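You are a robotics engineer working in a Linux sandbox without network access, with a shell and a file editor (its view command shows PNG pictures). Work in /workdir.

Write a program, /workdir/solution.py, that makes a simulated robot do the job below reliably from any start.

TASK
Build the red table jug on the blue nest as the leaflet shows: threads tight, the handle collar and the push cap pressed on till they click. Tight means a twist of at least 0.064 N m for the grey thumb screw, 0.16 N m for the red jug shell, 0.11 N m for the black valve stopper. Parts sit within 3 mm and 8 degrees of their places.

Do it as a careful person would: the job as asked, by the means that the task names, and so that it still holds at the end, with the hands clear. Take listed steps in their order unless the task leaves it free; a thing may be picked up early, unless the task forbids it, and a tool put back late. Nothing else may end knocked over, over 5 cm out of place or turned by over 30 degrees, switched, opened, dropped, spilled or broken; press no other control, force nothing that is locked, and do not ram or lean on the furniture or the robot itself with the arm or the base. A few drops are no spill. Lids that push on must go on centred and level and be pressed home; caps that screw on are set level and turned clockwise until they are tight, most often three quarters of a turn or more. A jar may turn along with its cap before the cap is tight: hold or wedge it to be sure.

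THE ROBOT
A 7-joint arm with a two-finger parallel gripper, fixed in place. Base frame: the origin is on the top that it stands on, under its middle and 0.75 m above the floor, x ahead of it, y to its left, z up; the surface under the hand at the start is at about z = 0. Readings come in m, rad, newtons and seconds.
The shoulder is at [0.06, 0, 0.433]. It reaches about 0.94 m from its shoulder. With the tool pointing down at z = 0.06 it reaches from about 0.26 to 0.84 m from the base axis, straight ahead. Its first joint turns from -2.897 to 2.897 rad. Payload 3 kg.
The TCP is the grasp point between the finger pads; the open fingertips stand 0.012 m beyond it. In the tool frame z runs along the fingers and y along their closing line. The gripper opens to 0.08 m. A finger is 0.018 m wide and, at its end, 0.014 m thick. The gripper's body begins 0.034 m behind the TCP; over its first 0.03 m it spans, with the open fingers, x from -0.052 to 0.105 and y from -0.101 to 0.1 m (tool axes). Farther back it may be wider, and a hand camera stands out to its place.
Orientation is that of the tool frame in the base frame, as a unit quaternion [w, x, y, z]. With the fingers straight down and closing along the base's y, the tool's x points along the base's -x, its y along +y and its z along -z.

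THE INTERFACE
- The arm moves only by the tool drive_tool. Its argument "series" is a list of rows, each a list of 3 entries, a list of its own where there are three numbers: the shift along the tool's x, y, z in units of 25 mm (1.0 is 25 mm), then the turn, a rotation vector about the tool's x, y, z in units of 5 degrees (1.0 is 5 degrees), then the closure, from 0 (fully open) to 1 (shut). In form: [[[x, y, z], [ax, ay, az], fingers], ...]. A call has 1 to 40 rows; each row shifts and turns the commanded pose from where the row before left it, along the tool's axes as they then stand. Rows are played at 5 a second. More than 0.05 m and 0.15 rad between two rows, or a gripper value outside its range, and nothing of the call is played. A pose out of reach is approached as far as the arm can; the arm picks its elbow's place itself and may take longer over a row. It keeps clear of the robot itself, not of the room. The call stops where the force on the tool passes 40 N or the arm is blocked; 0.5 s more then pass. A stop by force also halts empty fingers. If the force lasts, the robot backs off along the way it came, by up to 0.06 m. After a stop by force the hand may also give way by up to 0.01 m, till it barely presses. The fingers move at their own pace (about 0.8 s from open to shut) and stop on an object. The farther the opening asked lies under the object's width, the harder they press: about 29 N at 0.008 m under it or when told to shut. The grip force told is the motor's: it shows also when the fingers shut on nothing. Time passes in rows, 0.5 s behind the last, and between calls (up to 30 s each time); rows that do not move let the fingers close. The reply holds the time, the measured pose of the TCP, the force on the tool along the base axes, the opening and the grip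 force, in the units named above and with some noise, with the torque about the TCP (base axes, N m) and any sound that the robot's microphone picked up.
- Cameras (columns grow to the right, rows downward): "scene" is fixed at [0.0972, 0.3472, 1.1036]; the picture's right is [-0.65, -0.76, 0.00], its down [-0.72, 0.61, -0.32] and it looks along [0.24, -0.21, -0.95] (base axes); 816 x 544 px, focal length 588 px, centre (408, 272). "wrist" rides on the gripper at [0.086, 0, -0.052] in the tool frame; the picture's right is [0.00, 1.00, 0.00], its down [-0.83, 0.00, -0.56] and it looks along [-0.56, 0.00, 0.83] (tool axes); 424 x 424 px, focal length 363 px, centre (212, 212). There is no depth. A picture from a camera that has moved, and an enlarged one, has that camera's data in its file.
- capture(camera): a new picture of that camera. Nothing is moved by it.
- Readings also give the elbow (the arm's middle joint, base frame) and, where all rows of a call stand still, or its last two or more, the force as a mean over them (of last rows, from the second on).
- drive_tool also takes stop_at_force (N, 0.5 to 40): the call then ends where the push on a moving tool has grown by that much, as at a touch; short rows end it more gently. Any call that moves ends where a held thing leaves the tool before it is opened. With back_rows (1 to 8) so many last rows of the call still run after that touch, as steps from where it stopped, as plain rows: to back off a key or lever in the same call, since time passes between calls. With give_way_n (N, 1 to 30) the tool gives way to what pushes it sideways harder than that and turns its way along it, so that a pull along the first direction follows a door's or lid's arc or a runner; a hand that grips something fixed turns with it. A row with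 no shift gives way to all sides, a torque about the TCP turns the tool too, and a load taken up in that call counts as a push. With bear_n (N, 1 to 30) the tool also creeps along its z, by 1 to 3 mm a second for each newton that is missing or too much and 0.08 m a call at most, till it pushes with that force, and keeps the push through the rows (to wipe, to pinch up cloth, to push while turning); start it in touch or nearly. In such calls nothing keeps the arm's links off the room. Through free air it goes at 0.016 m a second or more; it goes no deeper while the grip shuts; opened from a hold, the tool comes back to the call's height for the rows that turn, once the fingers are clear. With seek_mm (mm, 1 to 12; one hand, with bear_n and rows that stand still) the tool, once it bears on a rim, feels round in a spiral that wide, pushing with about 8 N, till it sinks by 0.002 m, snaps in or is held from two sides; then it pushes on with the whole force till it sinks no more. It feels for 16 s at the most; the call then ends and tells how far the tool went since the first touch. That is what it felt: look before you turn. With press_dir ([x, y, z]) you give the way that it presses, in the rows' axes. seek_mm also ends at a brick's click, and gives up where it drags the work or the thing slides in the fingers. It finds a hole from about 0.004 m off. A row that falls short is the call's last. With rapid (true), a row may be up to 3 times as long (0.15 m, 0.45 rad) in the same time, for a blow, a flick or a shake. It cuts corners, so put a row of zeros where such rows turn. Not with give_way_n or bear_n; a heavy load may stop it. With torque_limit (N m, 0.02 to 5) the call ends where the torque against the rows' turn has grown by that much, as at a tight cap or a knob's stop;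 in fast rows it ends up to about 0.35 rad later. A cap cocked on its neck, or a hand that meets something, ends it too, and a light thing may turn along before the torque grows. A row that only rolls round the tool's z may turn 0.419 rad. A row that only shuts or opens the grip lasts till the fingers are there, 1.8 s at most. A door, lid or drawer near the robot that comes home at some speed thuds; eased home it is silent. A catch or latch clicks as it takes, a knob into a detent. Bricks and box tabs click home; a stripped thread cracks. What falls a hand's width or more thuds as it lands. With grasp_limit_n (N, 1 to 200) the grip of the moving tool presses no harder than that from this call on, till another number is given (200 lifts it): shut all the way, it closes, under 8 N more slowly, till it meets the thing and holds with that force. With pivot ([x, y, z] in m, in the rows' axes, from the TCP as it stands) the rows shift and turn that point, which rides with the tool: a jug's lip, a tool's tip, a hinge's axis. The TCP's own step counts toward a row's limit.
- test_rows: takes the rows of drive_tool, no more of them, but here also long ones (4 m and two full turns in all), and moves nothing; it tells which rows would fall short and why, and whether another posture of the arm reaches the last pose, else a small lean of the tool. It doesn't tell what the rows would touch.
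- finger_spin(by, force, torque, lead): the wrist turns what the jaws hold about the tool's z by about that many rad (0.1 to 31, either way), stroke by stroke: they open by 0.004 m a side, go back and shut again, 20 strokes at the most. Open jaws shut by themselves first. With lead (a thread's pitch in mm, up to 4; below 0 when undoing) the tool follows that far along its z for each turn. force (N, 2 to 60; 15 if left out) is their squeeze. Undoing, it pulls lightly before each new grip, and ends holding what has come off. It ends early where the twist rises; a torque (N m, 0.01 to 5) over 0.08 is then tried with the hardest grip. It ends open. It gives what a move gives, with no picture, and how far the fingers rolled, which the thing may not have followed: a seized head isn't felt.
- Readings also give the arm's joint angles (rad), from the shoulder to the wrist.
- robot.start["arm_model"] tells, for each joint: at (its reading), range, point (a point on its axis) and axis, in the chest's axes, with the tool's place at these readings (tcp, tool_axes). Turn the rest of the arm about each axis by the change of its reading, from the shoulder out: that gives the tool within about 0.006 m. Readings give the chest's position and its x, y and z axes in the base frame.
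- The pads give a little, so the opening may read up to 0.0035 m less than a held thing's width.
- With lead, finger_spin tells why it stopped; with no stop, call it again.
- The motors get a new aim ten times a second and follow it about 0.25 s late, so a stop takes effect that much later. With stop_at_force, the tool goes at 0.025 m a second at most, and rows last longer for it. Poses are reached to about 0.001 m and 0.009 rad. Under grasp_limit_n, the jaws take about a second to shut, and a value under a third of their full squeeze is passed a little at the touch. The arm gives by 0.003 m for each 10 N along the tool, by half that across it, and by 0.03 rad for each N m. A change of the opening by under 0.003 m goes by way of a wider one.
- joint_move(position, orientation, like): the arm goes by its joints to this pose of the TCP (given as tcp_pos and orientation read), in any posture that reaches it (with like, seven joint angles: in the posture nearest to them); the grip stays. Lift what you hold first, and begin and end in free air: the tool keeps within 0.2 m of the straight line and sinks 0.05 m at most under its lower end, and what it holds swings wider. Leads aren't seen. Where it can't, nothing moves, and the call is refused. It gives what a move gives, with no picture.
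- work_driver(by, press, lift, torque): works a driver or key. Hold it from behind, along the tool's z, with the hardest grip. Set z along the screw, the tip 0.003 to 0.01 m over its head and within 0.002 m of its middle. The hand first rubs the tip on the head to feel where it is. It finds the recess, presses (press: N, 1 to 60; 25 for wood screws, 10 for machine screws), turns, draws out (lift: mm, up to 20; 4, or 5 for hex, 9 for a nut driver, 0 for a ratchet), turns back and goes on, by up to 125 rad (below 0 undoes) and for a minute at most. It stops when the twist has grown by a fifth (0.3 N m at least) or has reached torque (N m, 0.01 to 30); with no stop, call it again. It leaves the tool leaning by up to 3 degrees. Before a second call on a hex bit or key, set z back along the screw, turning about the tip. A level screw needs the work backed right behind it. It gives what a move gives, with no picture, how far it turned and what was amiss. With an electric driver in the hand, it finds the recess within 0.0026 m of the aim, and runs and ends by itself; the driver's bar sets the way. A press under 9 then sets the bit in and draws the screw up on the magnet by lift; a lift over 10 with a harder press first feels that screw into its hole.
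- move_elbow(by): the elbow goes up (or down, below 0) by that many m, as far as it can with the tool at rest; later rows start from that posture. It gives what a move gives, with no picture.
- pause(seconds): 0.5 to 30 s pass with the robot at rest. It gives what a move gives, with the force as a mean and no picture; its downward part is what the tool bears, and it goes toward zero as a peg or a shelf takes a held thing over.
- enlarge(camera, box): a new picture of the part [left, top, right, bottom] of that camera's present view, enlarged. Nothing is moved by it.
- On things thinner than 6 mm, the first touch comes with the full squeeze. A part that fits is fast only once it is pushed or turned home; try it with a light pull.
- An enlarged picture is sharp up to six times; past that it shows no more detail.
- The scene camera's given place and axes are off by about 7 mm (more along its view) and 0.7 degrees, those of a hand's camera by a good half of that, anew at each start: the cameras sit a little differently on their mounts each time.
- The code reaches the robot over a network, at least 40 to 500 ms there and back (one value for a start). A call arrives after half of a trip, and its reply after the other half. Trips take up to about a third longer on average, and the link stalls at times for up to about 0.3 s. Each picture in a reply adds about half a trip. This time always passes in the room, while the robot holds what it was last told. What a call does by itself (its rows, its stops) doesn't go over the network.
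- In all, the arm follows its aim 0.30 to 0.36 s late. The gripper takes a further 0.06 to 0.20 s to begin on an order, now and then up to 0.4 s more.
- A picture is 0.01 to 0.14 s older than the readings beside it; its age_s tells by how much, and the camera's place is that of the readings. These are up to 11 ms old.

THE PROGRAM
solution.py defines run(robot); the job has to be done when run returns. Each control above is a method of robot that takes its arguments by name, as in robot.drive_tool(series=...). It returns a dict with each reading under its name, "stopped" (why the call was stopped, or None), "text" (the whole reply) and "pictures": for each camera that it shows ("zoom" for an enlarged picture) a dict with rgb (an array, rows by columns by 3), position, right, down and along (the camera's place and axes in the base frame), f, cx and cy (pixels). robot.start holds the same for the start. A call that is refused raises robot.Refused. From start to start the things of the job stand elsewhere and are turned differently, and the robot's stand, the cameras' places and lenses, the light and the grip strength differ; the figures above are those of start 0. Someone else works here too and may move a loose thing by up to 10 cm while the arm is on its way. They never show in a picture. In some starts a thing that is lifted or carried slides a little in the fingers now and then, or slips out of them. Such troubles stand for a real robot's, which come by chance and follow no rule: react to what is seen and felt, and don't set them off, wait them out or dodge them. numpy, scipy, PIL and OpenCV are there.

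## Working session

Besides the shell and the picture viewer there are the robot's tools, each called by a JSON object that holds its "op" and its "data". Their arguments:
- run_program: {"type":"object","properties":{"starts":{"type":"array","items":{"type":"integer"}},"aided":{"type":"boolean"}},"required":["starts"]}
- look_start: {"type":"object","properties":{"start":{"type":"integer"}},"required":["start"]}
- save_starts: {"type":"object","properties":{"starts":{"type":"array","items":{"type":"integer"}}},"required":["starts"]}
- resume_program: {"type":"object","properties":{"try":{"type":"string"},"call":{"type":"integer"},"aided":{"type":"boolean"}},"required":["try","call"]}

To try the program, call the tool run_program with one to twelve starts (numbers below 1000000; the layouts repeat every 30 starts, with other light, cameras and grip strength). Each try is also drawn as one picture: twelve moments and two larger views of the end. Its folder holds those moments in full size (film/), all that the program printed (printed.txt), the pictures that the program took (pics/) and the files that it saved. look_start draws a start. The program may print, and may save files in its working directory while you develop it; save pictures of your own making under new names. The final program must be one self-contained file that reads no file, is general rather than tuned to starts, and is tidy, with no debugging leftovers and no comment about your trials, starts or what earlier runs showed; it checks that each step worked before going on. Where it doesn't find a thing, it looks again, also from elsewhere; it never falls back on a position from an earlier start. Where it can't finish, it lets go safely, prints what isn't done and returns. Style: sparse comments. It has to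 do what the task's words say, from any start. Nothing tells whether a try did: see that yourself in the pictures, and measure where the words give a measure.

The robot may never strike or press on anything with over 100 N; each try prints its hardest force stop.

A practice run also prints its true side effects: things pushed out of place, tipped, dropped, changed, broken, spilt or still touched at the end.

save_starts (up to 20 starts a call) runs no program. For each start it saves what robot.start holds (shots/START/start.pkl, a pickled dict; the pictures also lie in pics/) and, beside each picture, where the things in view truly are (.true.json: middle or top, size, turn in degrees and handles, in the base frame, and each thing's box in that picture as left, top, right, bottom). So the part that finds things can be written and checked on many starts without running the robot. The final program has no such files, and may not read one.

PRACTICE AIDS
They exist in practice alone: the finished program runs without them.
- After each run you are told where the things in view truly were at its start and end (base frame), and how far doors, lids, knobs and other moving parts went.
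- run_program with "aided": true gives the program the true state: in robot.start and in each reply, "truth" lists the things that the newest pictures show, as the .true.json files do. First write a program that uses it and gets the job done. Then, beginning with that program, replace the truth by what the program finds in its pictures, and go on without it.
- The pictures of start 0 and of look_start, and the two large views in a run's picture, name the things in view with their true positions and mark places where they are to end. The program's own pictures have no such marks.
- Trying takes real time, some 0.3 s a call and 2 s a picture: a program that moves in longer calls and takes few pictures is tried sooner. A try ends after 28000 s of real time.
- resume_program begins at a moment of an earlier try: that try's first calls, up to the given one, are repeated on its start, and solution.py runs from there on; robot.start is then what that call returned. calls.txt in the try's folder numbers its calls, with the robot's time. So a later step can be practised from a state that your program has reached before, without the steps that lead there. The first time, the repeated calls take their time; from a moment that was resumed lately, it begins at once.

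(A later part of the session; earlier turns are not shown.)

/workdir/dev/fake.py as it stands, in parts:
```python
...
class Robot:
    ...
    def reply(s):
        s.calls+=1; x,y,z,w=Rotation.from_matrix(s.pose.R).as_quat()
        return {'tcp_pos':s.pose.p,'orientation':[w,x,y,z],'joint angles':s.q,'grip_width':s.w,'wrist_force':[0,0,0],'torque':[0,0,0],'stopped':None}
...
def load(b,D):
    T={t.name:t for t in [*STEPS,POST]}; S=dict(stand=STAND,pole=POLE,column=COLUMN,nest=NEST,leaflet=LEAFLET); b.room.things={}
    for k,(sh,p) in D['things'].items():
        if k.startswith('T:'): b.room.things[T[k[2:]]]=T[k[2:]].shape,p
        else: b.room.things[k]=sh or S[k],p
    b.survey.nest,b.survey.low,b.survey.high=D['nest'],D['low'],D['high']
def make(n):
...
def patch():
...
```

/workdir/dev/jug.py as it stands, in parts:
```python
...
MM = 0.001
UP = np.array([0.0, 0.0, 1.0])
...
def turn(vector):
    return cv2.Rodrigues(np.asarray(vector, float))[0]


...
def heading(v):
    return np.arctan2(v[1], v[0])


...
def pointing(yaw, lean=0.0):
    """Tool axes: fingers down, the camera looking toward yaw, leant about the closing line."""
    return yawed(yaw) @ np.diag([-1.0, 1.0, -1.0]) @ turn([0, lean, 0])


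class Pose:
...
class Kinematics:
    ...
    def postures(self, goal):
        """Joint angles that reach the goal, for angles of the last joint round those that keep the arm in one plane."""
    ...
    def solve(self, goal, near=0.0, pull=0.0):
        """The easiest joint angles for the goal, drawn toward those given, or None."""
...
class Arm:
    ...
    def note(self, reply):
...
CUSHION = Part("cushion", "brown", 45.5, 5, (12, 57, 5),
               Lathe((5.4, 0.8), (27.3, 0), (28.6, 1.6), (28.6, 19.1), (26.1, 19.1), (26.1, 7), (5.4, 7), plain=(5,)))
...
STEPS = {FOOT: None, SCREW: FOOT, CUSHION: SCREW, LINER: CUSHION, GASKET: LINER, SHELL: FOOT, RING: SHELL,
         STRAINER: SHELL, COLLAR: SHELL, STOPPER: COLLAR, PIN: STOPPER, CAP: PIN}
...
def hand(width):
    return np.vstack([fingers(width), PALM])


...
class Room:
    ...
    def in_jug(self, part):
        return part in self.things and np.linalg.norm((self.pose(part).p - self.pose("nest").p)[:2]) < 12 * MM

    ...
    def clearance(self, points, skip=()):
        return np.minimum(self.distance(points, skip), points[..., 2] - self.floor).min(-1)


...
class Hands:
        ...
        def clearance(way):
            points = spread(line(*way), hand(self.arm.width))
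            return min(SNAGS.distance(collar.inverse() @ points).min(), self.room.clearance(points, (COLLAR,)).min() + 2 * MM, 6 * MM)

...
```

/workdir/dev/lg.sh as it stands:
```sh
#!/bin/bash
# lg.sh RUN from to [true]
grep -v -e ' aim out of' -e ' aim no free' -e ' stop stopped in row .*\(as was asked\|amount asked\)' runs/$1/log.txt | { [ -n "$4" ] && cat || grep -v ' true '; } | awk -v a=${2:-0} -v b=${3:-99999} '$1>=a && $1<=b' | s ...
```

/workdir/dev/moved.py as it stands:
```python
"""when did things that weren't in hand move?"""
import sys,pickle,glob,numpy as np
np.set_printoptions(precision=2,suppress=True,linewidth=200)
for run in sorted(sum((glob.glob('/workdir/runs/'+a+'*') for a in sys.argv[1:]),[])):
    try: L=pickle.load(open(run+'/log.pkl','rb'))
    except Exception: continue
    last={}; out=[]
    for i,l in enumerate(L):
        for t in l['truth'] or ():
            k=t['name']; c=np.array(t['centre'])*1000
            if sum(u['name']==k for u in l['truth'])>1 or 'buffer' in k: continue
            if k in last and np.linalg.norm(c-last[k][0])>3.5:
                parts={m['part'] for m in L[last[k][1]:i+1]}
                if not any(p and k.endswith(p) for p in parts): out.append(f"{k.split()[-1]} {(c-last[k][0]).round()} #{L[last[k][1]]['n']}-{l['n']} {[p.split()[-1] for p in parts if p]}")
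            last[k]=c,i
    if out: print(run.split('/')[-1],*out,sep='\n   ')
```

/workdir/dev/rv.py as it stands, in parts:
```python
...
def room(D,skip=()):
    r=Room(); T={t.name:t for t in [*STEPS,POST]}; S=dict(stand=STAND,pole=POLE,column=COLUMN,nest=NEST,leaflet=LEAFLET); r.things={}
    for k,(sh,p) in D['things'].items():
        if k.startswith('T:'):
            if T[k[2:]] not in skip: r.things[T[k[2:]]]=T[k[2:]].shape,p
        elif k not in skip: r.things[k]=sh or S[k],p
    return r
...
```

```bash
cd /workdir; grep -n "=====\|TROUBLE\|move \|make room\|relocate\|DUMP" runs/052_start249/log.txt | cut -c1-170 | tail -50; cat dev/fake.py; cat src/a_core.py | sed -n 95,265p
```

```text
23:160 #88 ===== jug foot
28:181 #97 move jug foot insert slant 0.00 0.00 spot [ 0.  0. 18.] 6.00 0.00
45:228 #130 ===== thumb screw
46:228 #130 move thumb screw insert slant 0.00 0.00 spot [ 0.  0. 17.] 6.00 0.00
76:466 #290 ===== cushion
77:466 #290 move cushion insert slant 0.39 0.39 spot [ 0.  0. 12.] 6.00 0.00
80:480 #295 TROUBLE Gone the cushion has moved
84:520 #323 make room handle collar False
85:520 #323 make room glass liner False
86:520 #323 make room tea strainer False
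87:520 #323 make room push cap False
88:520 #323 make room tall False
89:520 #323 make room clutter False
90:520 #323 make room handle collar False
91:520 #323 make room glass liner False
92:520 #323 make room tea strainer False
93:520 #323 make room push cap False
94:520 #323 make room tall False
95:520 #323 make room clutter False
96:520 #323 move handle collar park slant 1.18 0.62 spot [0. 0. 5.] 6.00 0.00
114:614 #367 make room glass liner False
115:614 #367 make room tea strainer False
116:614 #367 make room push cap False
117:614 #367 make room tall False
118:614 #367 make room clutter False
119:614 #367 move glass liner park slant 0.00 0.00 spot [  0.   0. 104.] 6.00 0.00
131:681 #394 make room tea strainer False
132:681 #394 make room glass liner False
133:681 #394 make room push cap False
134:681 #394 make room tall False
135:681 #394 make room clutter False
136:681 #394 move tea strainer park slant 0.00 0.00 spot [ 0.  0. 41.] 6.00 0.00
148:753 #425 make room glass liner False
149:753 #425 make room push cap False
150:753 #425 make room tall False
151:753 #425 make room clutter False
152:753 #425 move push cap park slant 0.00 0.00 spot [ 0.  0. 11.] 6.00 0.00
166:823 #452 make room glass liner False
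167:823 #452 make room tall False
168:823 #452 make room clutter False
169:823 #452 TROUBLE Gone the cushion may lie otherwise
173:896 #480 make room glass liner False
174:896 #480 make room tall False
175:896 #480 make room clutter False
"""Kinematic harness: the real planning code on a fake arm with perfect sight."""
import sys,pickle,glob,time,os; sys.path.insert(0,'/workdir/dev')
import numpy as np, jug
from jug import *
np.set_printoptions(precision=2,suppress=True,linewidth=200)
from spy import fmt
LAY=pickle.load(open('/workdir/dev/layouts.pkl','rb')); BY={p.name.split()[-1]:p for p in STEPS}
BENCH={}
class Robot:
    class Refused(Exception): pass
    def __init__(s,n):
        s.start=pickle.load(open(f'/workdir/shots/{n}/start.pkl','rb')); s.K=Kinematics(s.start); s.q=np.array(s.start['joint angles']); s.pose=s.K.forward(s.q)[0]; s.w=.08; s.notes=[]; s.b=None; s.calls=0
    def reply(s):
        s.calls+=1; x,y,z,w=Rotation.from_matrix(s.pose.R).as_quat()
        return {'tcp_pos':s.pose.p,'orientation':[w,x,y,z],'joint angles':s.q,'grip_width':s.w,'wrist_force':[0,0,0],'torque':[0,0,0],'stopped':None}
    def drive_tool(s,series,**k):
        for sh,ro,c in series:
            s.pose=s.pose@Pose(np.array(sh)*.025,turn(np.radians(np.array(ro)*5))); s.w=.08*(1-c) if c<1 else s.grip
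            if any(sh) or any(ro):
                o=s.K.postures(s.pose); o=o[((o>s.K.low)&(o<s.K.high)).all(1)]
                if not len(o) or np.abs(o-s.q).max(1).min()>.6: s.notes.append(f'unreachable {fmt(s.pose.p/MM)}'); continue
                s.q=o[np.argmin(((o-s.q)**2).sum(1)+.03*np.minimum(s.K.strain(o),3))]
        return s.reply()
    def joint_move(s,position,orientation,like):
        w,x,y,z=orientation; s.pose=Pose(position,Rotation.from_quat([x,y,z,w]).as_matrix()); s.q=np.array(like); return s.reply()
    def pause(s,seconds): return s.reply()
def dump(n):
    f=[f for f in sorted(glob.glob('/workdir/runs/*/dump_room*')) if int(f.split('start')[1].split('/')[0])%30==n%30]
    return pickle.load(open(f[-1],'rb')) if f else None
def load(b,D):
    T={t.name:t for t in [*STEPS,POST]}; S=dict(stand=STAND,pole=POLE,column=COLUMN,nest=NEST,leaflet=LEAFLET); b.room.things={}
    for k,(sh,p) in D['things'].items():
        if k.startswith('T:'): b.room.things[T[k[2:]]]=T[k[2:]].shape,p
        else: b.room.things[k]=sh or S[k],p
    b.survey.nest,b.survey.low,b.survey.high=D['nest'],D['low'],D['high']
def make(n):
    r=Robot(n); b=Builder(r); r.b=b; D=dump(n)
    if D:
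        load(b,D)
        for k,p in BY.items():
            if p not in b.room.things: b.room.things[p]=p.shape,Pose(np.array(LAY[n][k]['centre'])*[1,1,0]) if k!='collar' else b.room.pose(POST)@Pose([-.004,-.0015,.0814],yawed(np.pi))
        return b
    D=dump(0); load(b,D); L=LAY[n]; V=[View(r.start['pictures'][c]) for c in('scene','wrist')]
    yaw=np.radians(round(L['leaflet']['yaw']/45)*45) if 'leaflet' in L else np.radians(BENCH.get(n,-135)); nest=Pose(spot_nest(V)[0],yawed(yaw)); move=nest@D['nest'].inverse(); T=b.room.things
    for k in('nest','walls','clutter',POST): T[k]=T[k][0],move@T[k][1]
    T.pop('tall',None); b.survey.nest=nest; T['camera']=T['camera'][0],V[0].camera
    T['leaflet']=(LEAFLET,move@T['leaflet'][1]) if 'leaflet' not in L else (LEAFLET,Pose(np.array(L['leaflet']['centre'])*[1,1,0],yawed(np.radians(L['leaflet']['yaw'])))@Pose([0,-.096,0]))
    for k,p in BY.items():
        if k!='collar': T[p]=p.shape,Pose(np.array(L[k]['centre'])*[1,1,0],yawed(np.radians(L[k]['yaw'])))
    T[COLLAR]=COLLAR.shape,T[POST][1]@Pose([-.004,-.0015,.0814],yawed(np.pi))
    return b
def patch():
    Eyes.shoot=lambda s,*a:__import__("types").SimpleNamespace(camera=Pose()); jug.refit=lambda v,sh,pose,*a,**k:(pose,.6); jug.as_seen=lambda *a:None; jug.squared=lambda v,p,a:p
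    pick=Hands.pick
    def pick2(s,part,hold): s.arm.robot.grip=hold.width; pick(s,part,hold)
    Hands.pick=pick2
    def lower(s,height,step=0,force=0):
        p=s.part; c=s.carried; on=np.linalg.norm((c.p-s.room.pose('nest').p)[:2])<.01
        rest=p.seat+PROUD.get(p,0)*(p not in CLICKS) if on else c.p[2]-(c@p.shape.surface[0])[:,2].min()
        s.arm.glide(s.arm.pose.raised(max(height,rest)-c.p[2])); return True
    Hands.lower=lower
    def bear(s,force,rows=None,**k):
        if rows: s.arm.drive(rows); return {'stopped':'x'}
        if s.part in CLICKS: s.arm.sounds.append('snap')
    Hands.bear=bear; Hands.tighten=lambda *a:(True,False)
    screw=Hands.screw
    def screw2(s,part,stroke): s.arm.robot.grip=part.width; screw(s,part,stroke)
    Hands.screw=screw2
    class S:
        def __init__(s,*a): pass
        def match(s,p,*a): return Find(.5,p)
        def climb(s,f,*a): return f
    jug.Search=S; jug.confirm=lambda v,part,f,*a:Find(2,f.pose)
    ins=Builder.inspect
    def inspect(s,part):
        p=s.room.pose(part); ins(s,part); s.room.put(part,p)
    Builder.inspect=inspect
    def relocate(s,part,near): raise Lost('relocate '+part.name)
    Survey.relocate=relocate
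def go(n,verbose=False):
    b=make(n); ev=[]; t0=time.process_time()
    def say(*a):
        if verbose and a[0] not in('held','grip','sight','touch','inspect','DUMP','stroke','foot'): print(*map(fmt,a),flush=True)
        if a[0]=='move' and (a[2]!='insert' or max(a[4],a[5])>.3): ev.append(f"{a[1].split()[-1]}:{a[2][:4]}{a[4]:.1f}/{a[5]:.1f}")
        if a[0]=='wriggle': ev.append(f'wr{a[1]}/{a[2]}')
        if a[0]=='arc' and (a[1]<3 or a[2]>.1): ev.append(f'arc{a[1]:.1f}/{a[2]:.1f}')
        if a[0].startswith('TROUBLE'): ev.append('!'+str(a[-1]))
        if len(ev)>20 or time.process_time()-t0>300: raise Lost('too much')
    jug.LOG[0]=say; end='ok'
    try:
        b.mover.rise(.34); b.room.floor=.28; n0=b.survey.nest.p+.012*UP
        c=[len(b.eyes.orbit(n0,.46,np.linspace(-1.8,3.4,7),skip=('nest',))),len(b.survey.sweep(0))]; b.room.floor=.15
        c+=[len(b.eyes.orbit(n0,.25,np.array((-1.2,.9,3.0)),skip=('nest',))),len(b.survey.close_views(COLLAR,b.room.pose(COLLAR)))]; b.room.floor=0; ev.append(str(c).replace(' ','')+f'{time.process_time()-t0:.0f}s'); part=FOOT
        for part in STEPS: b.install(part); b.built.append(part)
        b.mover.rise(.36)
    except Trouble as e: end=f'FAIL {part.name}: {e}'
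    print(n,'D' if dump(n) else '',f'r{np.linalg.norm(b.survey.nest.p):.2f} {time.process_time()-t0:.0f}s',end,' '.join(ev)[:330],b.arm.robot.notes[:2] or'',flush=True); return b
if __name__=='__main__':
    patch()
    for n in sys.argv[1:]: go(int(n),len(sys.argv)==2)
    def toward(self, other, share):
        return Pose(self.p + share * (other.p - self.p), self.R @ turn(share * turn_of(self.R.T @ other.R)))

    def gap(self, other):
        return np.linalg.norm(self.p - other.p), np.linalg.norm(turn_of(self.R.T @ other.R))

    @property
    def tilt(self):
        return np.arccos(np.clip(self.R[2, 2], -1, 1))


def turned(pose, count):
    """The pose at so many headings."""
    return [Pose(pose.p, yawed(k * TAU / count) @ pose.R) for k in range(count)]


# ---------------------------------------------------------------- the arm

CAMERA_LEAN = np.arctan2(0.5617, 0.8273)
MOUNT = Pose([0.0863, 0, -0.0525], turn([0, -CAMERA_LEAN, 0]) @ turn([0, 0, np.pi / 2]))


def rolls(angles, axis):
    return Rotation.from_rotvec(np.outer(angles, np.eye(3)[axis])).as_matrix()


class Kinematics:
    def __init__(self, start):
        model, chest = start["arm_model"], np.array(start["chest position"])
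        self.low, self.high = np.array(model["range"]).T
        self.points, self.axes = np.array(model["point"]) + chest, unit(np.array(model["axis"]))
        self.tool = Pose(np.array(model["tcp"]) + chest, np.array(model["tool_axes"]).T)
        self.tool, self.points, self.axes = self.forward(-np.array(model["at"]))
        self.shoulder = self.points[0]
        self.twists = (0.002 * np.sinh(np.linspace(-7.3, 7.3, 141)) + [[0], [np.pi]]).ravel()

    def forward(self, q):
        """The tool's pose, and a point and the axis of each joint."""
        R, p = np.eye(3), np.zeros(3)
        points, axes = np.empty((7, 3)), np.empty((7, 3))
        for i, (point, axis) in enumerate(zip(self.points, self.axes)):
            points[i], axes[i] = R @ point + p, R @ axis
            R = R @ turn(axis * q[i])
            p = points[i] - R @ point
        return Pose(p, R) @ self.tool, points, axes

    def roomy(self, goal, slack=0.1):
        """Whether the elbow keeps this far from its stop, whichever way the wrist is swung."""
        upper, fore = self.points[3] - self.shoulder, self.points[5] - self.points[3]
        shoulder, wrist = goal.inverse() @ self.shoulder, self.points[5] - self.tool.p
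        nearest = np.hypot(np.hypot(*shoulder[:2]) - wrist[0], shoulder[2] - wrist[2])
        return nearest > np.linalg.norm(upper + turn([0, self.high[3] - slack, 0]) @ fore)

    def postures(self, goal):
        """Joint angles that reach the goal, for angles of the last joint round those that keep the arm in one plane."""
        upper, fore = self.points[3] - self.shoulder, self.points[5] - self.points[3]
        twists = (self.twists - heading(goal.inverse() @ self.shoulder) - self.low[6]) % TAU + self.low[6]
        hand = goal.R @ rolls(-twists, 2)
        reach = goal.p + hand @ (self.points[5] - self.tool.p) - self.shoulder
        cosine = ((reach ** 2).sum(1) - upper @ upper - fore @ fore) / (2 * np.linalg.norm(upper) * np.linalg.norm(fore))
        bend = np.arccos(np.clip(cosine, -1, 1)) + np.arctan2(*upper[::2]) - np.arctan2(*fore[::2])
        elbow = rolls(bend, 1)
        span, line, hinge = unit(upper + elbow @ fore), unit(reach), hand[:, :, 1]
        across, lean = np.cross([0, 1, 0], span), (line * hinge).sum(1)
        first = hinge - lean[:, None] * line
        swivel = -(elbow[:, :, 2] * span).sum(1) * lean / ((elbow[:, :, 2] * across).sum(1) * np.linalg.norm(first, axis=1) + 1e-9)
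        found = []
        for side in (-1, 1):
            out = unit(swivel[:, None] * first + side * np.sqrt(np.maximum(1 - swivel ** 2, 0))[:, None] * np.cross(line, first))
            arm = np.stack([out, np.cross(line, out), line], -1) @ np.stack([across, np.cross(span, across), span], 1)
            wrist = (arm @ elbow).transpose(0, 2, 1) @ hand
            for sign in (-1, 1):
                found.append(np.stack([np.arctan2(sign * arm[:, 1, 2], sign * arm[:, 0, 2]), sign * np.arccos(np.clip(arm[:, 2, 2], -1, 1)),
                                       np.arctan2(sign * arm[:, 2, 1], -sign * arm[:, 2, 0]), bend,
                                       np.arctan2(-wrist[:, 0, 1], wrist[:, 1, 1]),
                                       np.arctan2(-wrist[:, 2, 0], wrist[:, 2, 2]), twists], 1))
        q = np.array(found)[:, (cosine < 0.985) & (np.abs(swivel) < 1)].reshape(-1, 7)
        # With the upper arm upright, the first joint can do the third one's turning.
        even = np.abs(q[:, 1] * np.sin(q[:, 2])) < 0.006
        q[even, :3] = np.c_[q[:, 0] + q[:, 2], q[:, 1] * np.cos(q[:, 2]), np.zeros(len(q))][even]
        return q

    def strain(self, q):
        """How awkward a posture is. A flipped wrist, or an elbow that swings out behind, won't do."""
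        slack = np.minimum(q - self.low, self.high - q)
        return (q[..., 2] ** 2 + 0.1 * q[..., 4] ** 2 + (np.maximum(0.3 - slack, 0) ** 2).sum(-1) * 6
                + np.where((slack.min(-1) < 0.07) | (np.abs(q[..., 4]) > 2) | (q[..., 1] < -0.82), np.inf, 0))

    def nearest(self, goal, near):
        """The joint angles for the goal that differ least from those given, which stand in if there are none."""
        options = self.postures(goal)
        options = options[((options > self.low) & (options < self.high)).all(1)]
        return options[np.argmin(((options - near) ** 2).sum(1))] if len(options) else near

    def solve(self, goal, near=0.0, pull=0.0):
        """The easiest joint angles for the goal, drawn toward those given, or None."""
        options = self.postures(goal) if self.roomy(goal) else np.zeros((0, 7))
        strains = self.strain(options)
        if (strains < 1.3).any():
            return options[np.argmin(np.where(strains < 1.3, strains + pull * ((options - near) ** 2).sum(1), np.inf))]
        return None


class Arm:
    def __init__(self, robot):
        self.robot = robot
        self.kinematics = Kinematics(robot.start)
        self.bias = np.zeros(3)
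        self.closure = 0.0
        self.sounds = []
        self.note(robot.start)

    def note(self, reply):
        w, x, y, z = reply["orientation"]
        self.reply = reply
        self.pose = Pose(np.array(reply["tcp_pos"]) - self.bias, Rotation.from_quat([x, y, z, w]).as_matrix())
        self.joints = np.array(reply["joint angles"])
        self.width = reply["grip_width"]
        self.force = np.array(reply.get("mean force", reply["wrist_force"]))
        self.sounds += re.findall(r"\w+", str(reply.get("heard") or ""))
        return reply

    @property
    def latched(self):
        """Whether something has been heard to click on, and not to come off since."""
        return [sound for sound in ["pop", *self.sounds] if sound in ("snap", "click", "pop")][-1] != "pop"

    def drive(self, rows, **options):
        for first in range(0, len(rows), 40):
            reply = self.note(self.robot.drive_tool(series=rows[first:first + 40], **options))
            if reply["stopped"]:
                break
        return reply

    def row(self, shift=(0, 0, 0), spin=(0, 0, 0)):
        return [(np.array(shift) / 0.025).tolist(), (np.degrees(spin) / 5).tolist(), self.closure]

    def rows(self, start, goal, step):
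        length, angle = start.gap(goal)
        count = max(1, int(np.ceil(max(length / step, angle / min(0.14, 6 * step)))))
        spin = turn_of(start.R.T @ goal.R) / count
        return [self.row(start.toward(goal, i / count).R.T @ (goal.p - start.p) / count, spin) for i in range(count)]

    def glide(self, *goals, step=0.03, **options):
        legs = zip((self.pose,) + goals, goals)
        return self.drive([row for start, goal in legs for row in self.rows(start, goal, step)], **options)

    def settle(self, goal, within=0.4 * MM):
        for _ in range(4):
            length, angle = self.pose.gap(goal)
            if length < within and angle < 0.006:
                break
            self.glide(goal)

    def jump(self, goal, joints):
        x, y, z, w = Rotation.from_matrix(goal.R).as_quat().tolist()
        return self.note(self.robot.joint_move(position=(goal.p + self.bias).tolist(), orientation=[w, x, y, z],
                                               like=joints.tolist()))

    def open_to(self, width):
        self.closure = float(np.clip(1 - width / 0.08, 0, 1))
        for _ in range(3):
            if not self.drive([self.row()])["stopped"]:
                break

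    def grip(self, force=200):
        self.closure = 1.0
        return self.drive([self.row()] * 2, grasp_limit_n=force)

    def rest(self, seconds=0.5):
        return self.note(self.robot.pause(seconds=seconds))
```

View /workdir/runs/052_start249/film.png

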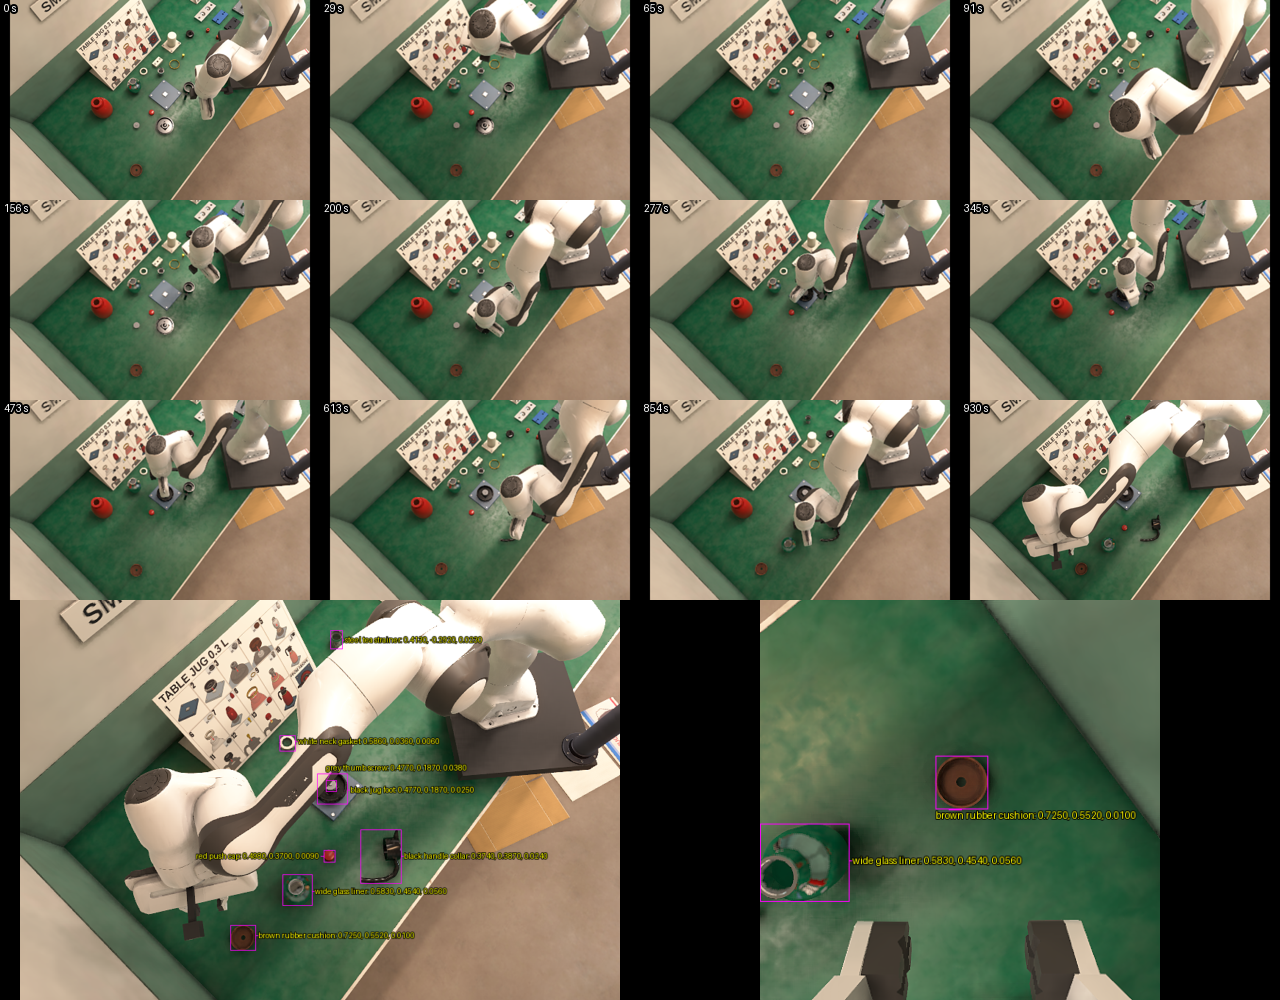

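```bash
cd /workdir/dev; cat > far.py <<'E'
from fake import *
run='052_start249'; patch()
b=make(9); D=pickle.load(open(f'/workdir/runs/{run}/dump_step_290.pkl','rb')); load(b,D); r=b.arm.robot
r.q,r.pose=D['joints'],D['pose']; b.arm.note(r.reply())
b.built=[p for p in STEPS if b.room.in_jug(p)]
K=b.arm.kinematics
up,fo=K.points[3]-K.shoulder,K.points[5]-K.points[3]
print(K.shoulder,np.linalg.norm(up),np.linalg.norm(fo),(K.points[5]-K.tool.p)/MM,K.low,K.high)
P=np.array([.725,.552,0]); print('dist',np.linalg.norm(P+.012*UP-K.shoulder), 'max',np.linalg.norm(up)+np.linalg.norm(fo)+np.linalg.norm(K.points[5]-K.tool.p))
for lean in np.arange(-1.2,1.3,.2):
  for sw in (0,np.pi):
    g=Pose(P+.012*UP,pointing(heading(P-K.shoulder)+sw,lean))@Pose([0,0,-.009])
    w=min(np.linalg.norm(g.p+g.R@turn([0,0,a])@(K.points[5]-K.tool.p)-K.shoulder) for a in np.arange(0,6.3,.05))
    c=(w*w-up@up-fo@fo)/(2*np.linalg.norm(up)*np.linalg.norm(fo))
    o=K.postures(g)
    print(round(lean,1),round(sw),round(w,3),round(c,3),len(o),K.solve(g), round(b.room.clearance(g@hand(.069),(CUSHION,)).min()/MM,1))
E
python3 far.py; sed -n 76,84p ../runs/052_start249/log.txt | cut -c1-200
```

```text
[0.06 0.   0.43] 0.3265945209192154 0.3927511298519712 [  87.98    0.04 -207.  ] [-2.86 -1.73 -2.86  0.1  -2.86 -0.58 -3.65] [2.86 1.73 2.86 3.04 2.86 3.12 2.08]
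dist 0.9613239932509747 max 0.944268555271808
-1.2 0 0.742 1.13 0 None -69.4
-1.2 3 1.066 3.413 0 None -138.2
-1.0 0 0.739 1.112 0 None -48.4
-1.0 3 1.025 3.075 0 None -139.4
-0.8 0 0.729 1.054 0 None -25.1
-0.8 3 0.98 2.727 0 None -111.2
-0.6 0 0.731 1.064 0 None -0.3
-0.6 3 0.934 2.381 0 None -70.6
-0.4 0 0.745 1.144 0 None 5.7
-0.4 3 0.887 2.052 0 None -21.7
-0.2 0 0.769 1.29 0 None 7.3
-0.2 3 0.843 1.753 0 None 7.3
-0.0 0 0.803 1.495 0 None 9.0
-0.0 3 0.803 1.495 0 None 9.0
0.2 0 0.843 1.753 0 None 7.3
0.2 3 0.769 1.29 0 None 7.3
0.4 0 0.887 2.052 0 None -21.7
0.4 3 0.745 1.144 0 None 5.7
0.6 0 0.934 2.381 0 None -70.6
0.6 3 0.731 1.064 0 None 4.4
0.8 0 0.98 2.727 0 None -111.2
0.8 3 0.729 1.054 0 None 3.5
1.0 0 1.025 3.075 0 None -139.4
1.0 3 0.739 1.112 0 None -1.8
1.2 0 1.066 3.413 0 None -138.2
1.2 3 0.742 1.13 0 None -16.7
466 #290 ===== cushion
466 #290 move cushion insert slant 0.39 0.39 spot [ 0.  0. 12.] 6.00 0.00
480 #295    true [722. 552.  10.] -173.00 0 [ 0. 19.] tcp [635.5 552.1  64.2]
480 #295 sight cushion [-3.25 -1.99  0.  ] [649.97 561.03   0.  ] 0.02 0.00
480 #295 TROUBLE Gone the cushion has moved
503 #311 hunt cushion 1.46 [726.47 550.94   0.  ]
520 #323 examine cushion 1.46 [ 0. -0.  1.] 1.43
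520 #323 accept cushion 1.43 [725.9  551.39   0.  ] [-0. -0.  1.]
520 #323 make room handle collar False
```

```bash
cd /workdir/dev; cat > far2.py <<'E'
import pickle,numpy as np
LAY=pickle.load(open('/workdir/dev/layouts.pkl','rb'))
for n in sorted(LAY):
    out=[]
    for k,v in LAY[n].items():
        if k in('leaflet','nest'): continue
        c=np.array(v['centre']); d=np.hypot(c[0]-.06,c[1])
        if d>.72: out.append(f'{k} {d:.3f}')
    if out: print(n,out)
E
python3 far2.py; cd ..; python3 dev/moved.py 052 | cut -c1-200; grep -h "has moved" runs/0[345]*/log.txt | awk '{$1="";$2="";print}' | sort | uniq -c; ls -d runs/0[345]* | wc -l
```

```text
0 ['cushion 0.722', 'shell 0.787']
1 ['shell 0.826']
2 ['shell 0.810']
3 ['shell 0.799']
6 ['cushion 0.765']
7 ['cushion 0.730', 'shell 0.791']
8 ['liner 0.824']
9 ['cushion 0.818', 'shell 0.790']
10 ['cushion 0.722']
13 ['screw 0.794', 'shell 0.750']
14 ['cushion 0.829', 'screw 0.785']
15 ['shell 0.790']
16 ['shell 0.787']
17 ['liner 0.865', 'screw 0.736']
18 ['screw 0.760', 'shell 0.794']
19 ['shell 0.853']
20 ['shell 0.835']
21 ['liner 0.762']
22 ['cushion 0.762', 'shell 0.887']
23 ['shell 0.787']
24 ['cushion 0.733', 'shell 0.781']
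25 ['cushion 0.778', 'shell 0.797']
26 ['cushion 0.825']
27 ['liner 0.868', 'screw 0.723']
28 ['screw 0.737']
29 ['liner 0.845', 'screw 0.724', 'shell 0.856']
052_start255
   leaflet [-13.  11.   0.] #708-736 ['collar']
052_start266
   collar [ 85. -26.   0.] #146-150 ['foot']
      4   TROUBLE Gone the cushion has moved
      1   TROUBLE Gone the glass liner has moved
      5   TROUBLE Gone the handle collar has moved
      2   TROUBLE Gone the jug shell has moved
      3   TROUBLE Gone the neck gasket has moved
      1   TROUBLE Gone the push cap has moved
      1   TROUBLE Gone the tea strainer has moved
      1   TROUBLE Gone the trim ring has moved
      3   TROUBLE Gone the valve pin has moved
      2   TROUBLE Gone the valve stopper has moved
90
```

```bash
cd /workdir; for s in 255 253 243 241 266; do echo "== $s"; grep -n -B4 -A4 "TROUBLE" runs/052_start$s/log.txt | grep -v "   true" | cut -c1-170 | head -34; done
```

```text
== 255
83-418 #263 held cushion [-0.33 -0.3  -0.23] 0.24 0.87 0.86 55.60 at [528.22 437.88  20.51]
84-421 #265 HEARD thud
85-422 #266    stop the held thing left the tool; the commanded pose is now the measured one [0.90 -0.10 -0.10]
86:422 #266 TROUBLE Trouble stopped on the way: the held thing left the tool; the commanded pose is now the measured one
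87-445 #283 hunt cushion 1.40 [521.3 365.3   0. ]
88-462 #294 examine cushion 1.41 [-0. -0.  1.] 1.40
89-462 #294 accept cushion 1.40 [520.97 365.65  -0.  ] [-0.  0.  1.]
90-462 #294 move cushion insert slant 0.00 0.00 spot [ 0.  0. 12.] 6.00 0.00
== 253
209-1060 #606 SLID handle collar [ 0.3  -1.   -0.56] 1.73
210-1070 #609    stop stopped in row 33: the force on the tool changed by as much as was asked; the commanded pose now lies on the r [0.10 -0.90 1.10]
211-1075 #611 touch [0. 0. 0.] 3.32 [ 0.33 -0.33  3.32] [-0.1 -0.7 -0.5]
212-1078 #613    short out of reach, approached as far as the arm can: row 3 (row 3: the arm is stretched; short by 0.014 m and 0.0 rad)
213:1078 #613 TROUBLE Gone the handle collar isn't on the jug
214-1111 #615    short out of reach, approached as far as the arm can: row 1 (row 1: the arm is stretched; short by 0.013 m and 0.0 rad)
== 243
340-1495 #945 grip push cap [ 0.35 -0.13  0.49] 0.54 27.70 at [ 400.04 -229.66   -0.  ]
342-1497 #947 held push cap [ 0.56  0.15 -0.23] 0.48 0.75 0.74 27.70 at [ 399.88 -230.04   21.18]
343:1497 #947 TROUBLE NoWay no free way
345-1525 #959 held push cap [-0.92 -0.18 -0.1 ] 0.09 0.79 0.75 27.70 at [ 220.87 -378.94   21.08]
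346-1533 #964    stop stopped in row 11: the force on the tool changed by as much as was asked; the commanded pose now lies on the r [-0.50 0.40 0.70]
== 241
230-1034 #630 JUG 3 0.58
231-1034 #630 move handle collar rest_on_neck slant 0.04 1.57 spot [0. 0. 9.] 6.00 0.00
233-1049 #634 sight handle collar [ 3.53 -2.86 -0.2 ] [  34.55 -407.77   29.75] 0.10 0.00
234:1049 #634 TROUBLE Gone the handle collar has moved
238-1071 #647 JUG 3 0.58
== 266
84-321 #205 held thumb screw [ 2.99  4.   -9.57] 20.51 0.21 0.12 29.90 at [ 372.48 -255.49   52.18]
85-321 #205 held thumb screw [ 3.41  4.   -9.46] 20.29 0.14 0.10 29.90 at [ 372.48 -255.49   52.18]
86-322 #206    stop stopped in row 1: the held thing left the tool; the commanded pose is now the measured one [-0.20 0.70 -0.10]
87:325 #209 TROUBLE Gone the thumb screw isn't in the fingers
88-338 #219 inspect thumb screw [ 370.64 -253.78   30.2 ] top [ 370.74 -253.79   55.5 ] 0.22 -179.96 [0.66]
89-338 #219 arc 4.30 0.00
90-367 #234 stroke 0.00 4.35 4.30 [ 370.53 -254.14   52.5 ] [-0.9 -2.2  2.4] [0.06 -0.02 0.00] False
91-387 #244 stroke 4.35 4.34 4.30 [ 370.83 -253.74   52.5 ] [-0.9  0.2  4.1] [0.01 0.03 0.03] False
--
176-660 #430 sight jug shell [ 0.03  0.17 -0.  ] [ 729.83 -139.32   -0.  ] 0.55 0.00
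178-666 #435 grip jug shell [-0.25 -0.17 -0.08] 0.60 50.70 at [ 730.26 -139.43   -0.  ]
179-668 #436    stop stopped in row 2: the held thing left the tool; the commanded pose is now the measured one [0.00 0.00 0.00]
180:668 #436 TROUBLE Trouble stopped on the way: stopped in row 2: the held thing left the tool; the commanded pose is now the measured one
181-690 #453 hunt jug shell 1.31 [ 731.44 -139.28    0.  ]
182-709 #465 examine jug shell 1.28 [0. 0. 1.] 1.28
183-709 #465 accept jug shell 1.28 [ 731.33 -139.59   -0.02] [0. 0. 1.]
184-709 #465 move jug shell insert slant 0.00 0.00 spot [  0.   0. 134.] 6.00 0.00
--
267-1037 #694 JUG 3 0.55
268-1037 #694 move handle collar rest_on_neck slant 0.05 1.57 spot [0. 0. 5.] 6.00 0.00
270-1054 #698 sight handle collar [ 3.93 -0.82  0.17] [512.35  -2.65  29.82] 0.06 0.00
271:1054 #698 TROUBLE Gone the handle collar has moved
272-1065 #704 forearm [[-0.61 -0.57  0.    2.64  0.12  1.24  0.54] 10.26] [[-0.6  -0.57 -0.01  2.64  0.11  1.24  0.54] 8.95] [[-0.6  -0.57 -0.01  2.64  0.11  1.24  0.55] 
274-1068 #707 forearm [[-0.65 -0.35  0.    2.43 -0.19  1.37 -0.48] 28.68] [[-0.64 -0.35 -0.02  2.42 -0.19  1.37 -0.48] 27.68] [[-0.64 -0.35 -0.02  2.42 -0.19  1.37 -0.48]
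```

```bash
cd /workdir; W=190 bash dev/lg.sh 052_start255 660 740 t | head -50; echo; W=190 bash dev/lg.sh 052_start253 600 660 | head -30; sed -n '612,618p' runs/052_start253/calls.txt | cut -c1-200
```

```text
660 #435 true [808. 253. 72.] -163.00 0 [0. 143.] tcp [807.6 253.9 187.6]
660 #435 sight jug shell [0.59 -0.42 0. ] [807.66 252.37 0. ] 0.67 0.00
662 #437 true [808. 253. 72.] -163.00 0 [0. 143.] tcp [808.4 253.2 158.5]
662 #437 sight jug shell [0.54 -0.37 -0. ] [807.62 252.42 -0. ] 0.65 0.00
670 #444 true [808. 254. 72.] -163.00 0 [0. 143.] tcp [808.1 253.3 137.6]
670 #444 grip jug shell [-0.12 0.08 -0.22] 0.63 50.30 at [807.67 252.5 0. ]
672 #446 true [808. 253. 94.] -163.00 0 [22. 165.] tcp [808.1 253.3 159.4]
672 #446 held jug shell [-0.06 0.05 -0.02] 0.04 0.88 0.88 50.30 at [807.36 252.3 21.58]
687 #458 true [407. 116. 254.] -132.00 0 [183. 326.] tcp [406.9 116. 320.4]
687 #458 held jug shell [-0.07 0.09 -0.06] 0.06 0.79 0.79 50.30 at [407.21 115.47 182.58]
709 #469 bear 4 [405.36 116.2 170.3 ] [0.66 -0.13 1.4 ]
709 #469 touch [0. 0. 0.] -8.52 [1.11 0.54 -8.52] [0.66 -0.13 1.4 ]
714 #474 true [407. 117. 104.] -133.00 0 [33. 176.] tcp [415.4 117. 246. ]
719 #477 true [407. 117. 104.] -133.00 0 [33. 176.] tcp [404.7 126.8 246.5]
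719 #477 inspect jug shell [405.64 116.23 32.07] top [406.41 116.17 174.66] 0.31 -105.46 [0.63]
723 #480 true [407. 117. 104.] -133.00 0 [33. 176.] tcp [421. 105.5 299.5]
727 #483 true [407. 117. 104.] -133.00 0 [33. 176.] tcp [392. 103.5 298.6]
727 #483 inspect jug shell [405.92 116.33 32.3 ] top [406.19 116.16 174.9 ] 0.13 -105.46 [0.67]
727 #483 arc 4.30 0.00

602 #340 bear 4 [206.31 467.87 169.6 ] [-0.33 -0.46 3.55]
602 #340 touch [0. 0. 0.] -0.15 [0.65 0.32 -0.15] [-0.33 -0.46 3.55]
614 #348 inspect neck gasket [206.76 469.11 156.74] top [206.61 469.07 167.94] 0.77 -119.69 [0.78]
614 #348 ===== jug shell
614 #348 move jug shell insert slant 0.00 0.00 spot [0. 0. 134.] 6.00 0.00
622 #352 sight jug shell [-0.08 -0.11 -0. ] [157.25 742.99 -0. ] 0.55 0.00
625 #354 sight jug shell [-0.12 -0.23 -0. ] [157.21 742.87 -0. ] 0.56 0.00
635 #361 grip jug shell [0.36 -0.24 -0.32] 0.64 50.70 at [157.21 743.57 0. ]
637 #363 held jug shell [0. 0.06 -0.02] 0.02 0.79 0.79 50.70 at [157.57 742.91 20.98]
650 #372 held jug shell [0.18 -0.48 0.03] 0.19 0.69 0.68 50.70 at [206.07 469.01 182.18]
612 1076.4 s drive_tool
613 1078.2 s drive_tool
614 1109.5 s pause
615 1110.9 s drive_tool
616 1113.2 s pause
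617 1115.2 s drive_tool
618 1119.2 s joint_move
```

```bash
cd /workdir; cat src/f_eyes.py
```

```text
# ---------------------------------------------------------------- looking

def grid(centre, half, cell, height):
    steps = np.arange(-round(half / cell), round(half / cell) + 1) * cell
    x, y = np.meshgrid(centre[0] + steps, centre[1] + steps, indexing="ij")
    return np.stack([x, y, np.full_like(x, height)], -1)


def disc(outer, cell, inner=-1.0):
    radii = np.linalg.norm(grid((0, 0), outer, cell, 0), axis=-1)
    kernel = ((radii <= outer) & (radii > inner)).astype(np.float32)
    return kernel / kernel.sum()


def smeared(image, kernel):
    return cv2.filter2D(image.astype(np.float32), -1, kernel, borderType=cv2.BORDER_CONSTANT)


def peak(scores):
    return np.unravel_index(np.argmax(scores), scores.shape)


class Eyes:
    def __init__(self, mover):
        self.mover, self.arm, self.robot = mover, mover.arm, mover.arm.robot
        self.lens = View(self.robot.start["pictures"]["wrist"])
        self.correction, self.tint = Pose(), None

    def scene(self):
        return View(self.robot.capture(camera="scene")["pictures"]["scene"])

    def shoot(self, point=None, size=None):
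        """A picture from the hand, enlarged to a field of this size round the point."""
        camera, limit = self.arm.pose @ MOUNT @ self.correction, self.lens.size.min()
        half = np.inf if size is None else self.lens.focal * size / 2 / np.linalg.norm(point - camera.p)
        if half < 0.45 * limit:
            middle = np.clip(self.lens.project(point, camera), half, limit - half)
            picture = self.robot.enlarge(camera="wrist", box=np.r_[middle - half, middle + half].tolist())["pictures"]["zoom"]
        else:
            picture = self.robot.capture(camera="wrist")["pictures"]["wrist"]
        view = View(picture, self.correction, self.arm.width)
        view.hand = self.arm.pose.shifted(self.arm.bias)
        if self.tint is not None:
            view.balance[:2] = self.tint
        return view

    def orbit(self, point, distance, sides, size=None, skip=()):
        """Pictures of the point from these sides, counted from the way that the arm reaches out."""
        views = []
        for i, side in enumerate(sides[::1 if self.arm.joints[6] > -0.8 else -1]):
            if self.aim(point, distance, heading(point) + side, 0.35 * (i % 2), 0.8, skip):
                views.append(self.shoot(point, size))
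        return views

    def aim(self, point, distance, yaw=None, lean=0.0, stray=np.pi, skip=()):
        """Moves the camera to see the point, from as near the given side and slant as is free."""
        mover, present = self.mover, heading(-self.arm.pose.R[:, 0])
        wishes = [(abs(swing) * (0.3 if yaw is None else 1) + 2 * abs(slant - lean) + 5 * extra, swing, slant, extra)
                  for swing in np.arange(-7, 9) * TAU / 16 if abs(swing) <= stray
                  for slant in lean + np.array([0, -0.2, 0.2, -0.4, 0.4, -0.6]) if -0.45 < slant < 0.65
                  for extra in (0, 0.06, 0.14)]
        outline, tries = mover.outline(), 0
        for _, swing, slant, extra in sorted(wishes):
            axes = pointing((present if yaw is None else yaw) + swing, slant)
            pose = Pose(point - axes @ (MOUNT @ [0, 0, distance + extra]), axes)
            sight = np.linspace(pose @ MOUNT.p, point + 0.03 * unit(pose @ MOUNT.p - point), 40)
            free = mover.room.clearance(pose @ outline) > 20 * MM and mover.room.distance(sight, skip).min() > 0
            joints = mover.posture(pose) if free and tries < 8 else None
            if joints is not None:
                tries += 1
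                with contextlib.suppress(NoWay):
                    mover.travel(pose, joints, thorough=tries in (3, 8))
                    return True
        return False


# ---------------------------------------------------------------- the nest and the camera's mount

def spot_nest(views):
    """The likeliest place of the nest, and how much of it looks blue."""
    cell = 5 * MM
    points = grid((0.3, 0), 0.7, cell, 12 * MM)
    points[np.linalg.norm(points, axis=-1) > 0.8] = 0
    blue = np.max([view.plan("blue", points)[0] for view in views], 0)
    scores = smeared(blue, disc(0.065, cell)) - smeared(blue, disc(0.14, cell, 0.1))
    return points[peak(scores)] * [1, 1, 0], scores.max()


def match_nest(views, near):
    """The nest's pose in each view, at the heading that suits them all, and how well it matches."""
    points, field = grid(near, 0.135, 1.5 * MM, 14 * MM), grid((0, 0), 0.09, 1.5 * MM, 16.3 * MM)
    plans = [view.plan("blue", points)[0].astype(np.float32) for view in views]
    found = []
    for yaw in np.radians(np.arange(0, 90, 2)):
        local = field @ yawed(yaw)
        square = np.abs(local[..., :2]).max(-1)
        others = (np.linalg.norm(local[..., None, :] - BOLTS, axis=-1).min(-1) < 4.5 * MM, square < 10 * MM,
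                  np.abs(square - 0.074) < 7 * MM)
        plate = (square < 63 * MM) & ~others[0] & ~others[1]
        pattern = plate / plate.sum() - sum(weight * area / area.sum() for weight, area in zip((0.25, 0.25, 0.5), others))
        tables = [cv2.matchTemplate(plan, pattern.astype(np.float32), cv2.TM_CCORR) for plan in plans]
        found.append([(Pose(points[60:, 60:][peak(table)] * [1, 1, 0], yawed(yaw)), table.max()) for table in tables])
    return max(found, key=lambda matches: sum(score for _, score in matches))


def calibrate(views, nest, correction, matches=()):
    """Finds the nest's pose and the camera's true seat on the hand together."""
    def place(values, view):
        return (Pose(nest.p + values[:3], nest.R @ yawed(values[3])),
                view.given @ correction @ Pose(values[4:7], turn(values[7:])))

    def misses(values):
        rows = [values / prior]
        for view, match in matches:
            pose, camera = place(values, view)
            match = match @ Pose(R=yawed(np.pi / 2 * np.round(heading(match.R.T @ nest.R[:, 0]) / (np.pi / 2))))
            rows.append((view.project(pose @ BOLTS, camera) - view.project(match @ BOLTS)).ravel())
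        return np.concatenate(rows)

    prior = np.array([0.01, 0.01, 0.1 * MM, 0.03] + [0.005] * 3 + [0.01] * 3)
    rough = optimize.least_squares(misses, np.zeros(10), loss="soft_l1", x_scale=prior).x
    values, score = fit(views, NEST, lambda v, view: place(rough + v, view), prior, 3 * MM, rounds=3)
    pose, camera = place(rough + values, views[0])
    return Pose(pose.p * [1, 1, 0], pose.R), views[0].given.inverse() @ camera, score


def reading_bias(views):
    """How far the arm's readings lie beside the places that its camera is told."""
    gaps = np.concatenate([view.hand.p - view.given @ MOUNT.inverse().p for view in views])
    terms = np.vstack([np.c_[np.eye(3)[:, :2], view.hand.R] for view in views])
    return np.r_[optimize.least_squares(lambda x: (terms @ x - gaps / MM), np.zeros(5), loss="soft_l1", f_scale=0.2).x[:2] * MM, 0]
```

```bash
cd /workdir; awk '{n=substr($2,2)+0; if(n>=700&&n<=745)print}' runs/052_start255/log.txt | cut -c1-210; echo;  awk '{n=substr($2,2)+0; if(n>=600&&n<=660)print}' runs/052_start253/log.txt | cut -c1-180; cat dev/moved.py; cat dev/near.py
```

```text
1055 #706    true [ 405. -258.   25.] 71.00 92 [-26.  76.] tcp [ 433.1 -306.    20.4]
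1055 #706 grip handle collar [1.09 0.83 0.02] 0.44 13.20 at [ 426.88 -248.32   28.74]
1057 #708    true [ 405. -259.   47.] 71.00 92 [-3. 98.] tcp [ 433.1 -306.2   42.8]
1057 #708 held handle collar [0.28 0.02 0.17] 0.40 0.74 0.73 13.20 at [ 427.86 -247.58   51.16]
1065 #713    true [ 289. -375.   31.] 44.00 86 [-5. 66.] tcp [ 290.6 -431.3   43.5]
1065 #713 held handle collar [0.34 0.32 0.93] 2.19 0.34 0.16 12.40 at [ 312.86 -376.85   50.97]
1065 #713 held handle collar [-1.77 -0.06  6.73] 3.77 0.29 0.14 12.40 at [ 312.86 -376.85   50.97]
1070 #716    stop stopped in row 8: the force on the tool changed by as much as was asked; the commanded pose now lies on the ro [-0.90 0.40 -0.70]
1080 #723    true [ 284. -378.   24.] 46.00 90 [-24.  72.] tcp [ 306.8 -438.5  236.4]
1084 #726    true [ 284. -378.   24.] 46.00 90 [-24.  72.] tcp [ 297.2 -402.6  241.2]
1088 #729    true [ 284. -378.   24.] 46.00 90 [-24.  72.] tcp [ 249.5 -337.   224. ]
1091 #732    true [ 284. -378.   24.] 46.00 90 [-24.  72.] tcp [ 312.2 -387.9  241.1]
1091 #732 accept handle collar 1.17 [ 308.89 -380.13   28.52] [0.3  0.95 0.  ]
1091 #732 move handle collar rest_on_neck slant 0.05 1.57 spot [0. 0. 5.] 6.00 0.00
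1106 #736    true [ 284. -378.   24.] 46.00 90 [-24.  72.] tcp [ 318.5 -384.4   87.5]
1106 #736 sight handle collar [ 1.37 -1.24 -1.1 ] [ 310.26 -381.37   27.42] 0.52 0.00
1108 #738    true [ 284. -378.   24.] 46.00 90 [-24.  72.] tcp [ 320.  -386.2   58.2]
1108 #738 sight handle collar [ 1.08 -0.84  0.1 ] [ 309.97 -380.98   28.62] 0.47 0.00
1117 #745    true [ 284. -379.   24.] 46.00 90 [-25.  73.] tcp [ 317.  -386.4   36.8]
1117 #745 grip handle collar [0.08 0.29 0.04] 0.54 58.10 at [ 309.8  -381.15   28.63]

1060 #606    true [187. 469. 182.] 1.00 2 [125. 239.] tcp [203.4 478.2 209.5]
1060 #606 held handle collar [ 0.3  -1.   -0.56] 1.73 0.67 0.52 57.30 at [205.65 468.19 200.18]
1060 #606 SLID handle collar [ 0.3  -1.   -0.56] 1.73
1070 #609    stop stopped in row 33: the force on the tool changed by as much as was asked; the commanded pose now lies on the r [0.10 -0.90 1.10]
1075 #611 touch [0. 0. 0.] 3.32 [ 0.33 -0.33  3.32] [-0.1 -0.7 -0.5]
1078 #613    short out of reach, approached as far as the arm can: row 3 (row 3: the arm is stretched; short by 0.014 m and 0.0 rad)
1078 #613 TROUBLE Gone the handle collar isn't on the jug
1111 #615    short out of reach, approached as far as the arm can: row 1 (row 1: the arm is stretched; short by 0.013 m and 0.0 rad)
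1120 #620    true [189. 468. 143.] 12.00 22 [ 65. 222.] tcp [ 77.5 390.9 389.4]
1125 #623    true [189. 468. 143.] 12.00 22 [ 65. 222.] tcp [208.7 430.6 422.9]
1130 #626    true [189. 468. 143.] 12.00 22 [ 65. 222.] tcp [344.  413.8 389.8]
1130 #626 JUG 3 0.44
1139 #632 inspect handle collar [206.28 469.56 163.64] top [206.63 468.64 198.43] 1.62 18.79 [0.48]
1150 #638 inspect handle collar [200.92 465.94 166.46] top [191.34 457.42 198.81] 21.62 11.94 [0.68]
1150 #638 move handle collar insert slant 0.18 0.20 spot [ 0.  0. 23.] 6.00 0.00
1164 #642    true [189. 468. 143.] 12.00 22 [ 65. 222.] tcp [186.3 454.7 240.4]
1164 #642 sight handle collar [ 0.8   0.34 -0.35] [201.72 466.28 166.11] 0.54 0.00
1167 #644    true [189. 468. 143.] 12.00 22 [ 65. 222.] tcp [190.7 458.  212. ]
1167 #644 sight handle collar [-0.16 -0.05  0.29] [200.77 465.88 166.75] 0.49 0.00
1174 #649    true [189. 468. 143.] 12.00 22 [ 65. 222.] tcp [193.7 460.9 191.3]
1174 #649 grip handle collar [ 0.23  0.02 -0.28] 0.46 58.50 at [200.72 465.93 166.74]
1176 #651    true [188. 467. 166.] 12.00 22 [ 87. 244.] tcp [193.3 460.4 213. ]
1176 #651 held handle collar [ 0.02  0.04 -0.03] 0.02 0.66 0.66 58.50 at [200.45 465.56 188.17]
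1185 #656    true [205. 488. 176.] -89.00 1 [120. 233.] tcp [205.5 469.2 220.8]
1185 #656 held handle collar [ 0.11  0.11 -0.02] 0.39 0.57 0.56 58.50 at [205.64 468.99 194.41]
"""when did things that weren't in hand move?"""
import sys,pickle,glob,numpy as np
np.set_printoptions(precision=2,suppress=True,linewidth=200)
for run in sorted(sum((glob.glob('/workdir/runs/'+a+'*') for a in sys.argv[1:]),[])):
    try: L=pickle.load(open(run+'/log.pkl','rb'))
    except Exception: continue
    last={}; out=[]
    for i,l in enumerate(L):
        for t in l['truth'] or ():
            k=t['name']; c=np.array(t['centre'])*1000
            if sum(u['name']==k for u in l['truth'])>1 or 'buffer' in k: continue
            if k in last and np.linalg.norm(c-last[k][0])>3.5:
                parts={m['part'] for m in L[last[k][1]:i+1]}
                if not any(p and k.endswith(p) for p in parts): out.append(f"{k.split()[-1]} {(c-last[k][0]).round()} #{L[last[k][1]]['n']}-{l['n']} {[p.split()[-1] for p in parts if p]}")
            last[k]=c,i
    if out: print(run.split('/')[-1],*out,sep='\n   ')
import sys,json; sys.path.insert(0,'/workdir/dev')
from fake import *
run,n0,n1=sys.argv[1],int(sys.argv[2]),int(sys.argv[3]); n=int(run.split('start')[1])
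b=make(n%30); K=b.arm.kinematics
D=pickle.load(open(glob.glob(f'/workdir/runs/{run}/dump_room*')[0],'rb')); load(b,D)
b.room.things={'leaflet':b.room.things['leaflet']}; P=b.room.pose('leaflet'); print(run,(P@[0,.096,0]/MM).round(),np.degrees(heading(P.R[:,0])).round())
for l in pickle.load(open(f'/workdir/runs/{run}/log.pkl','rb')):
    if n0<=l['n']<=n1:
        w,x,y,z=l['quat']; T=Pose(l['tcp'],Rotation.from_quat([x,y,z,w]).as_matrix()); o=[]
        for S in (T,T.backed(.04).raised(-.008)):
            q=K.solve(S,b.arm.joints,.02); o.append((round(b.room.distance(S@hand(.06),far=.3).min()/MM),q is not None and round(b.mover.forearm_clearance(q)/MM)))
        print(l['n'],round(l['time']),(P.inverse()@T.p/MM).round(),P.R.T@T.R[:,2],o,[t['centre'] for t in l['truth'] if 'jug leaflet' in t['name']])
```

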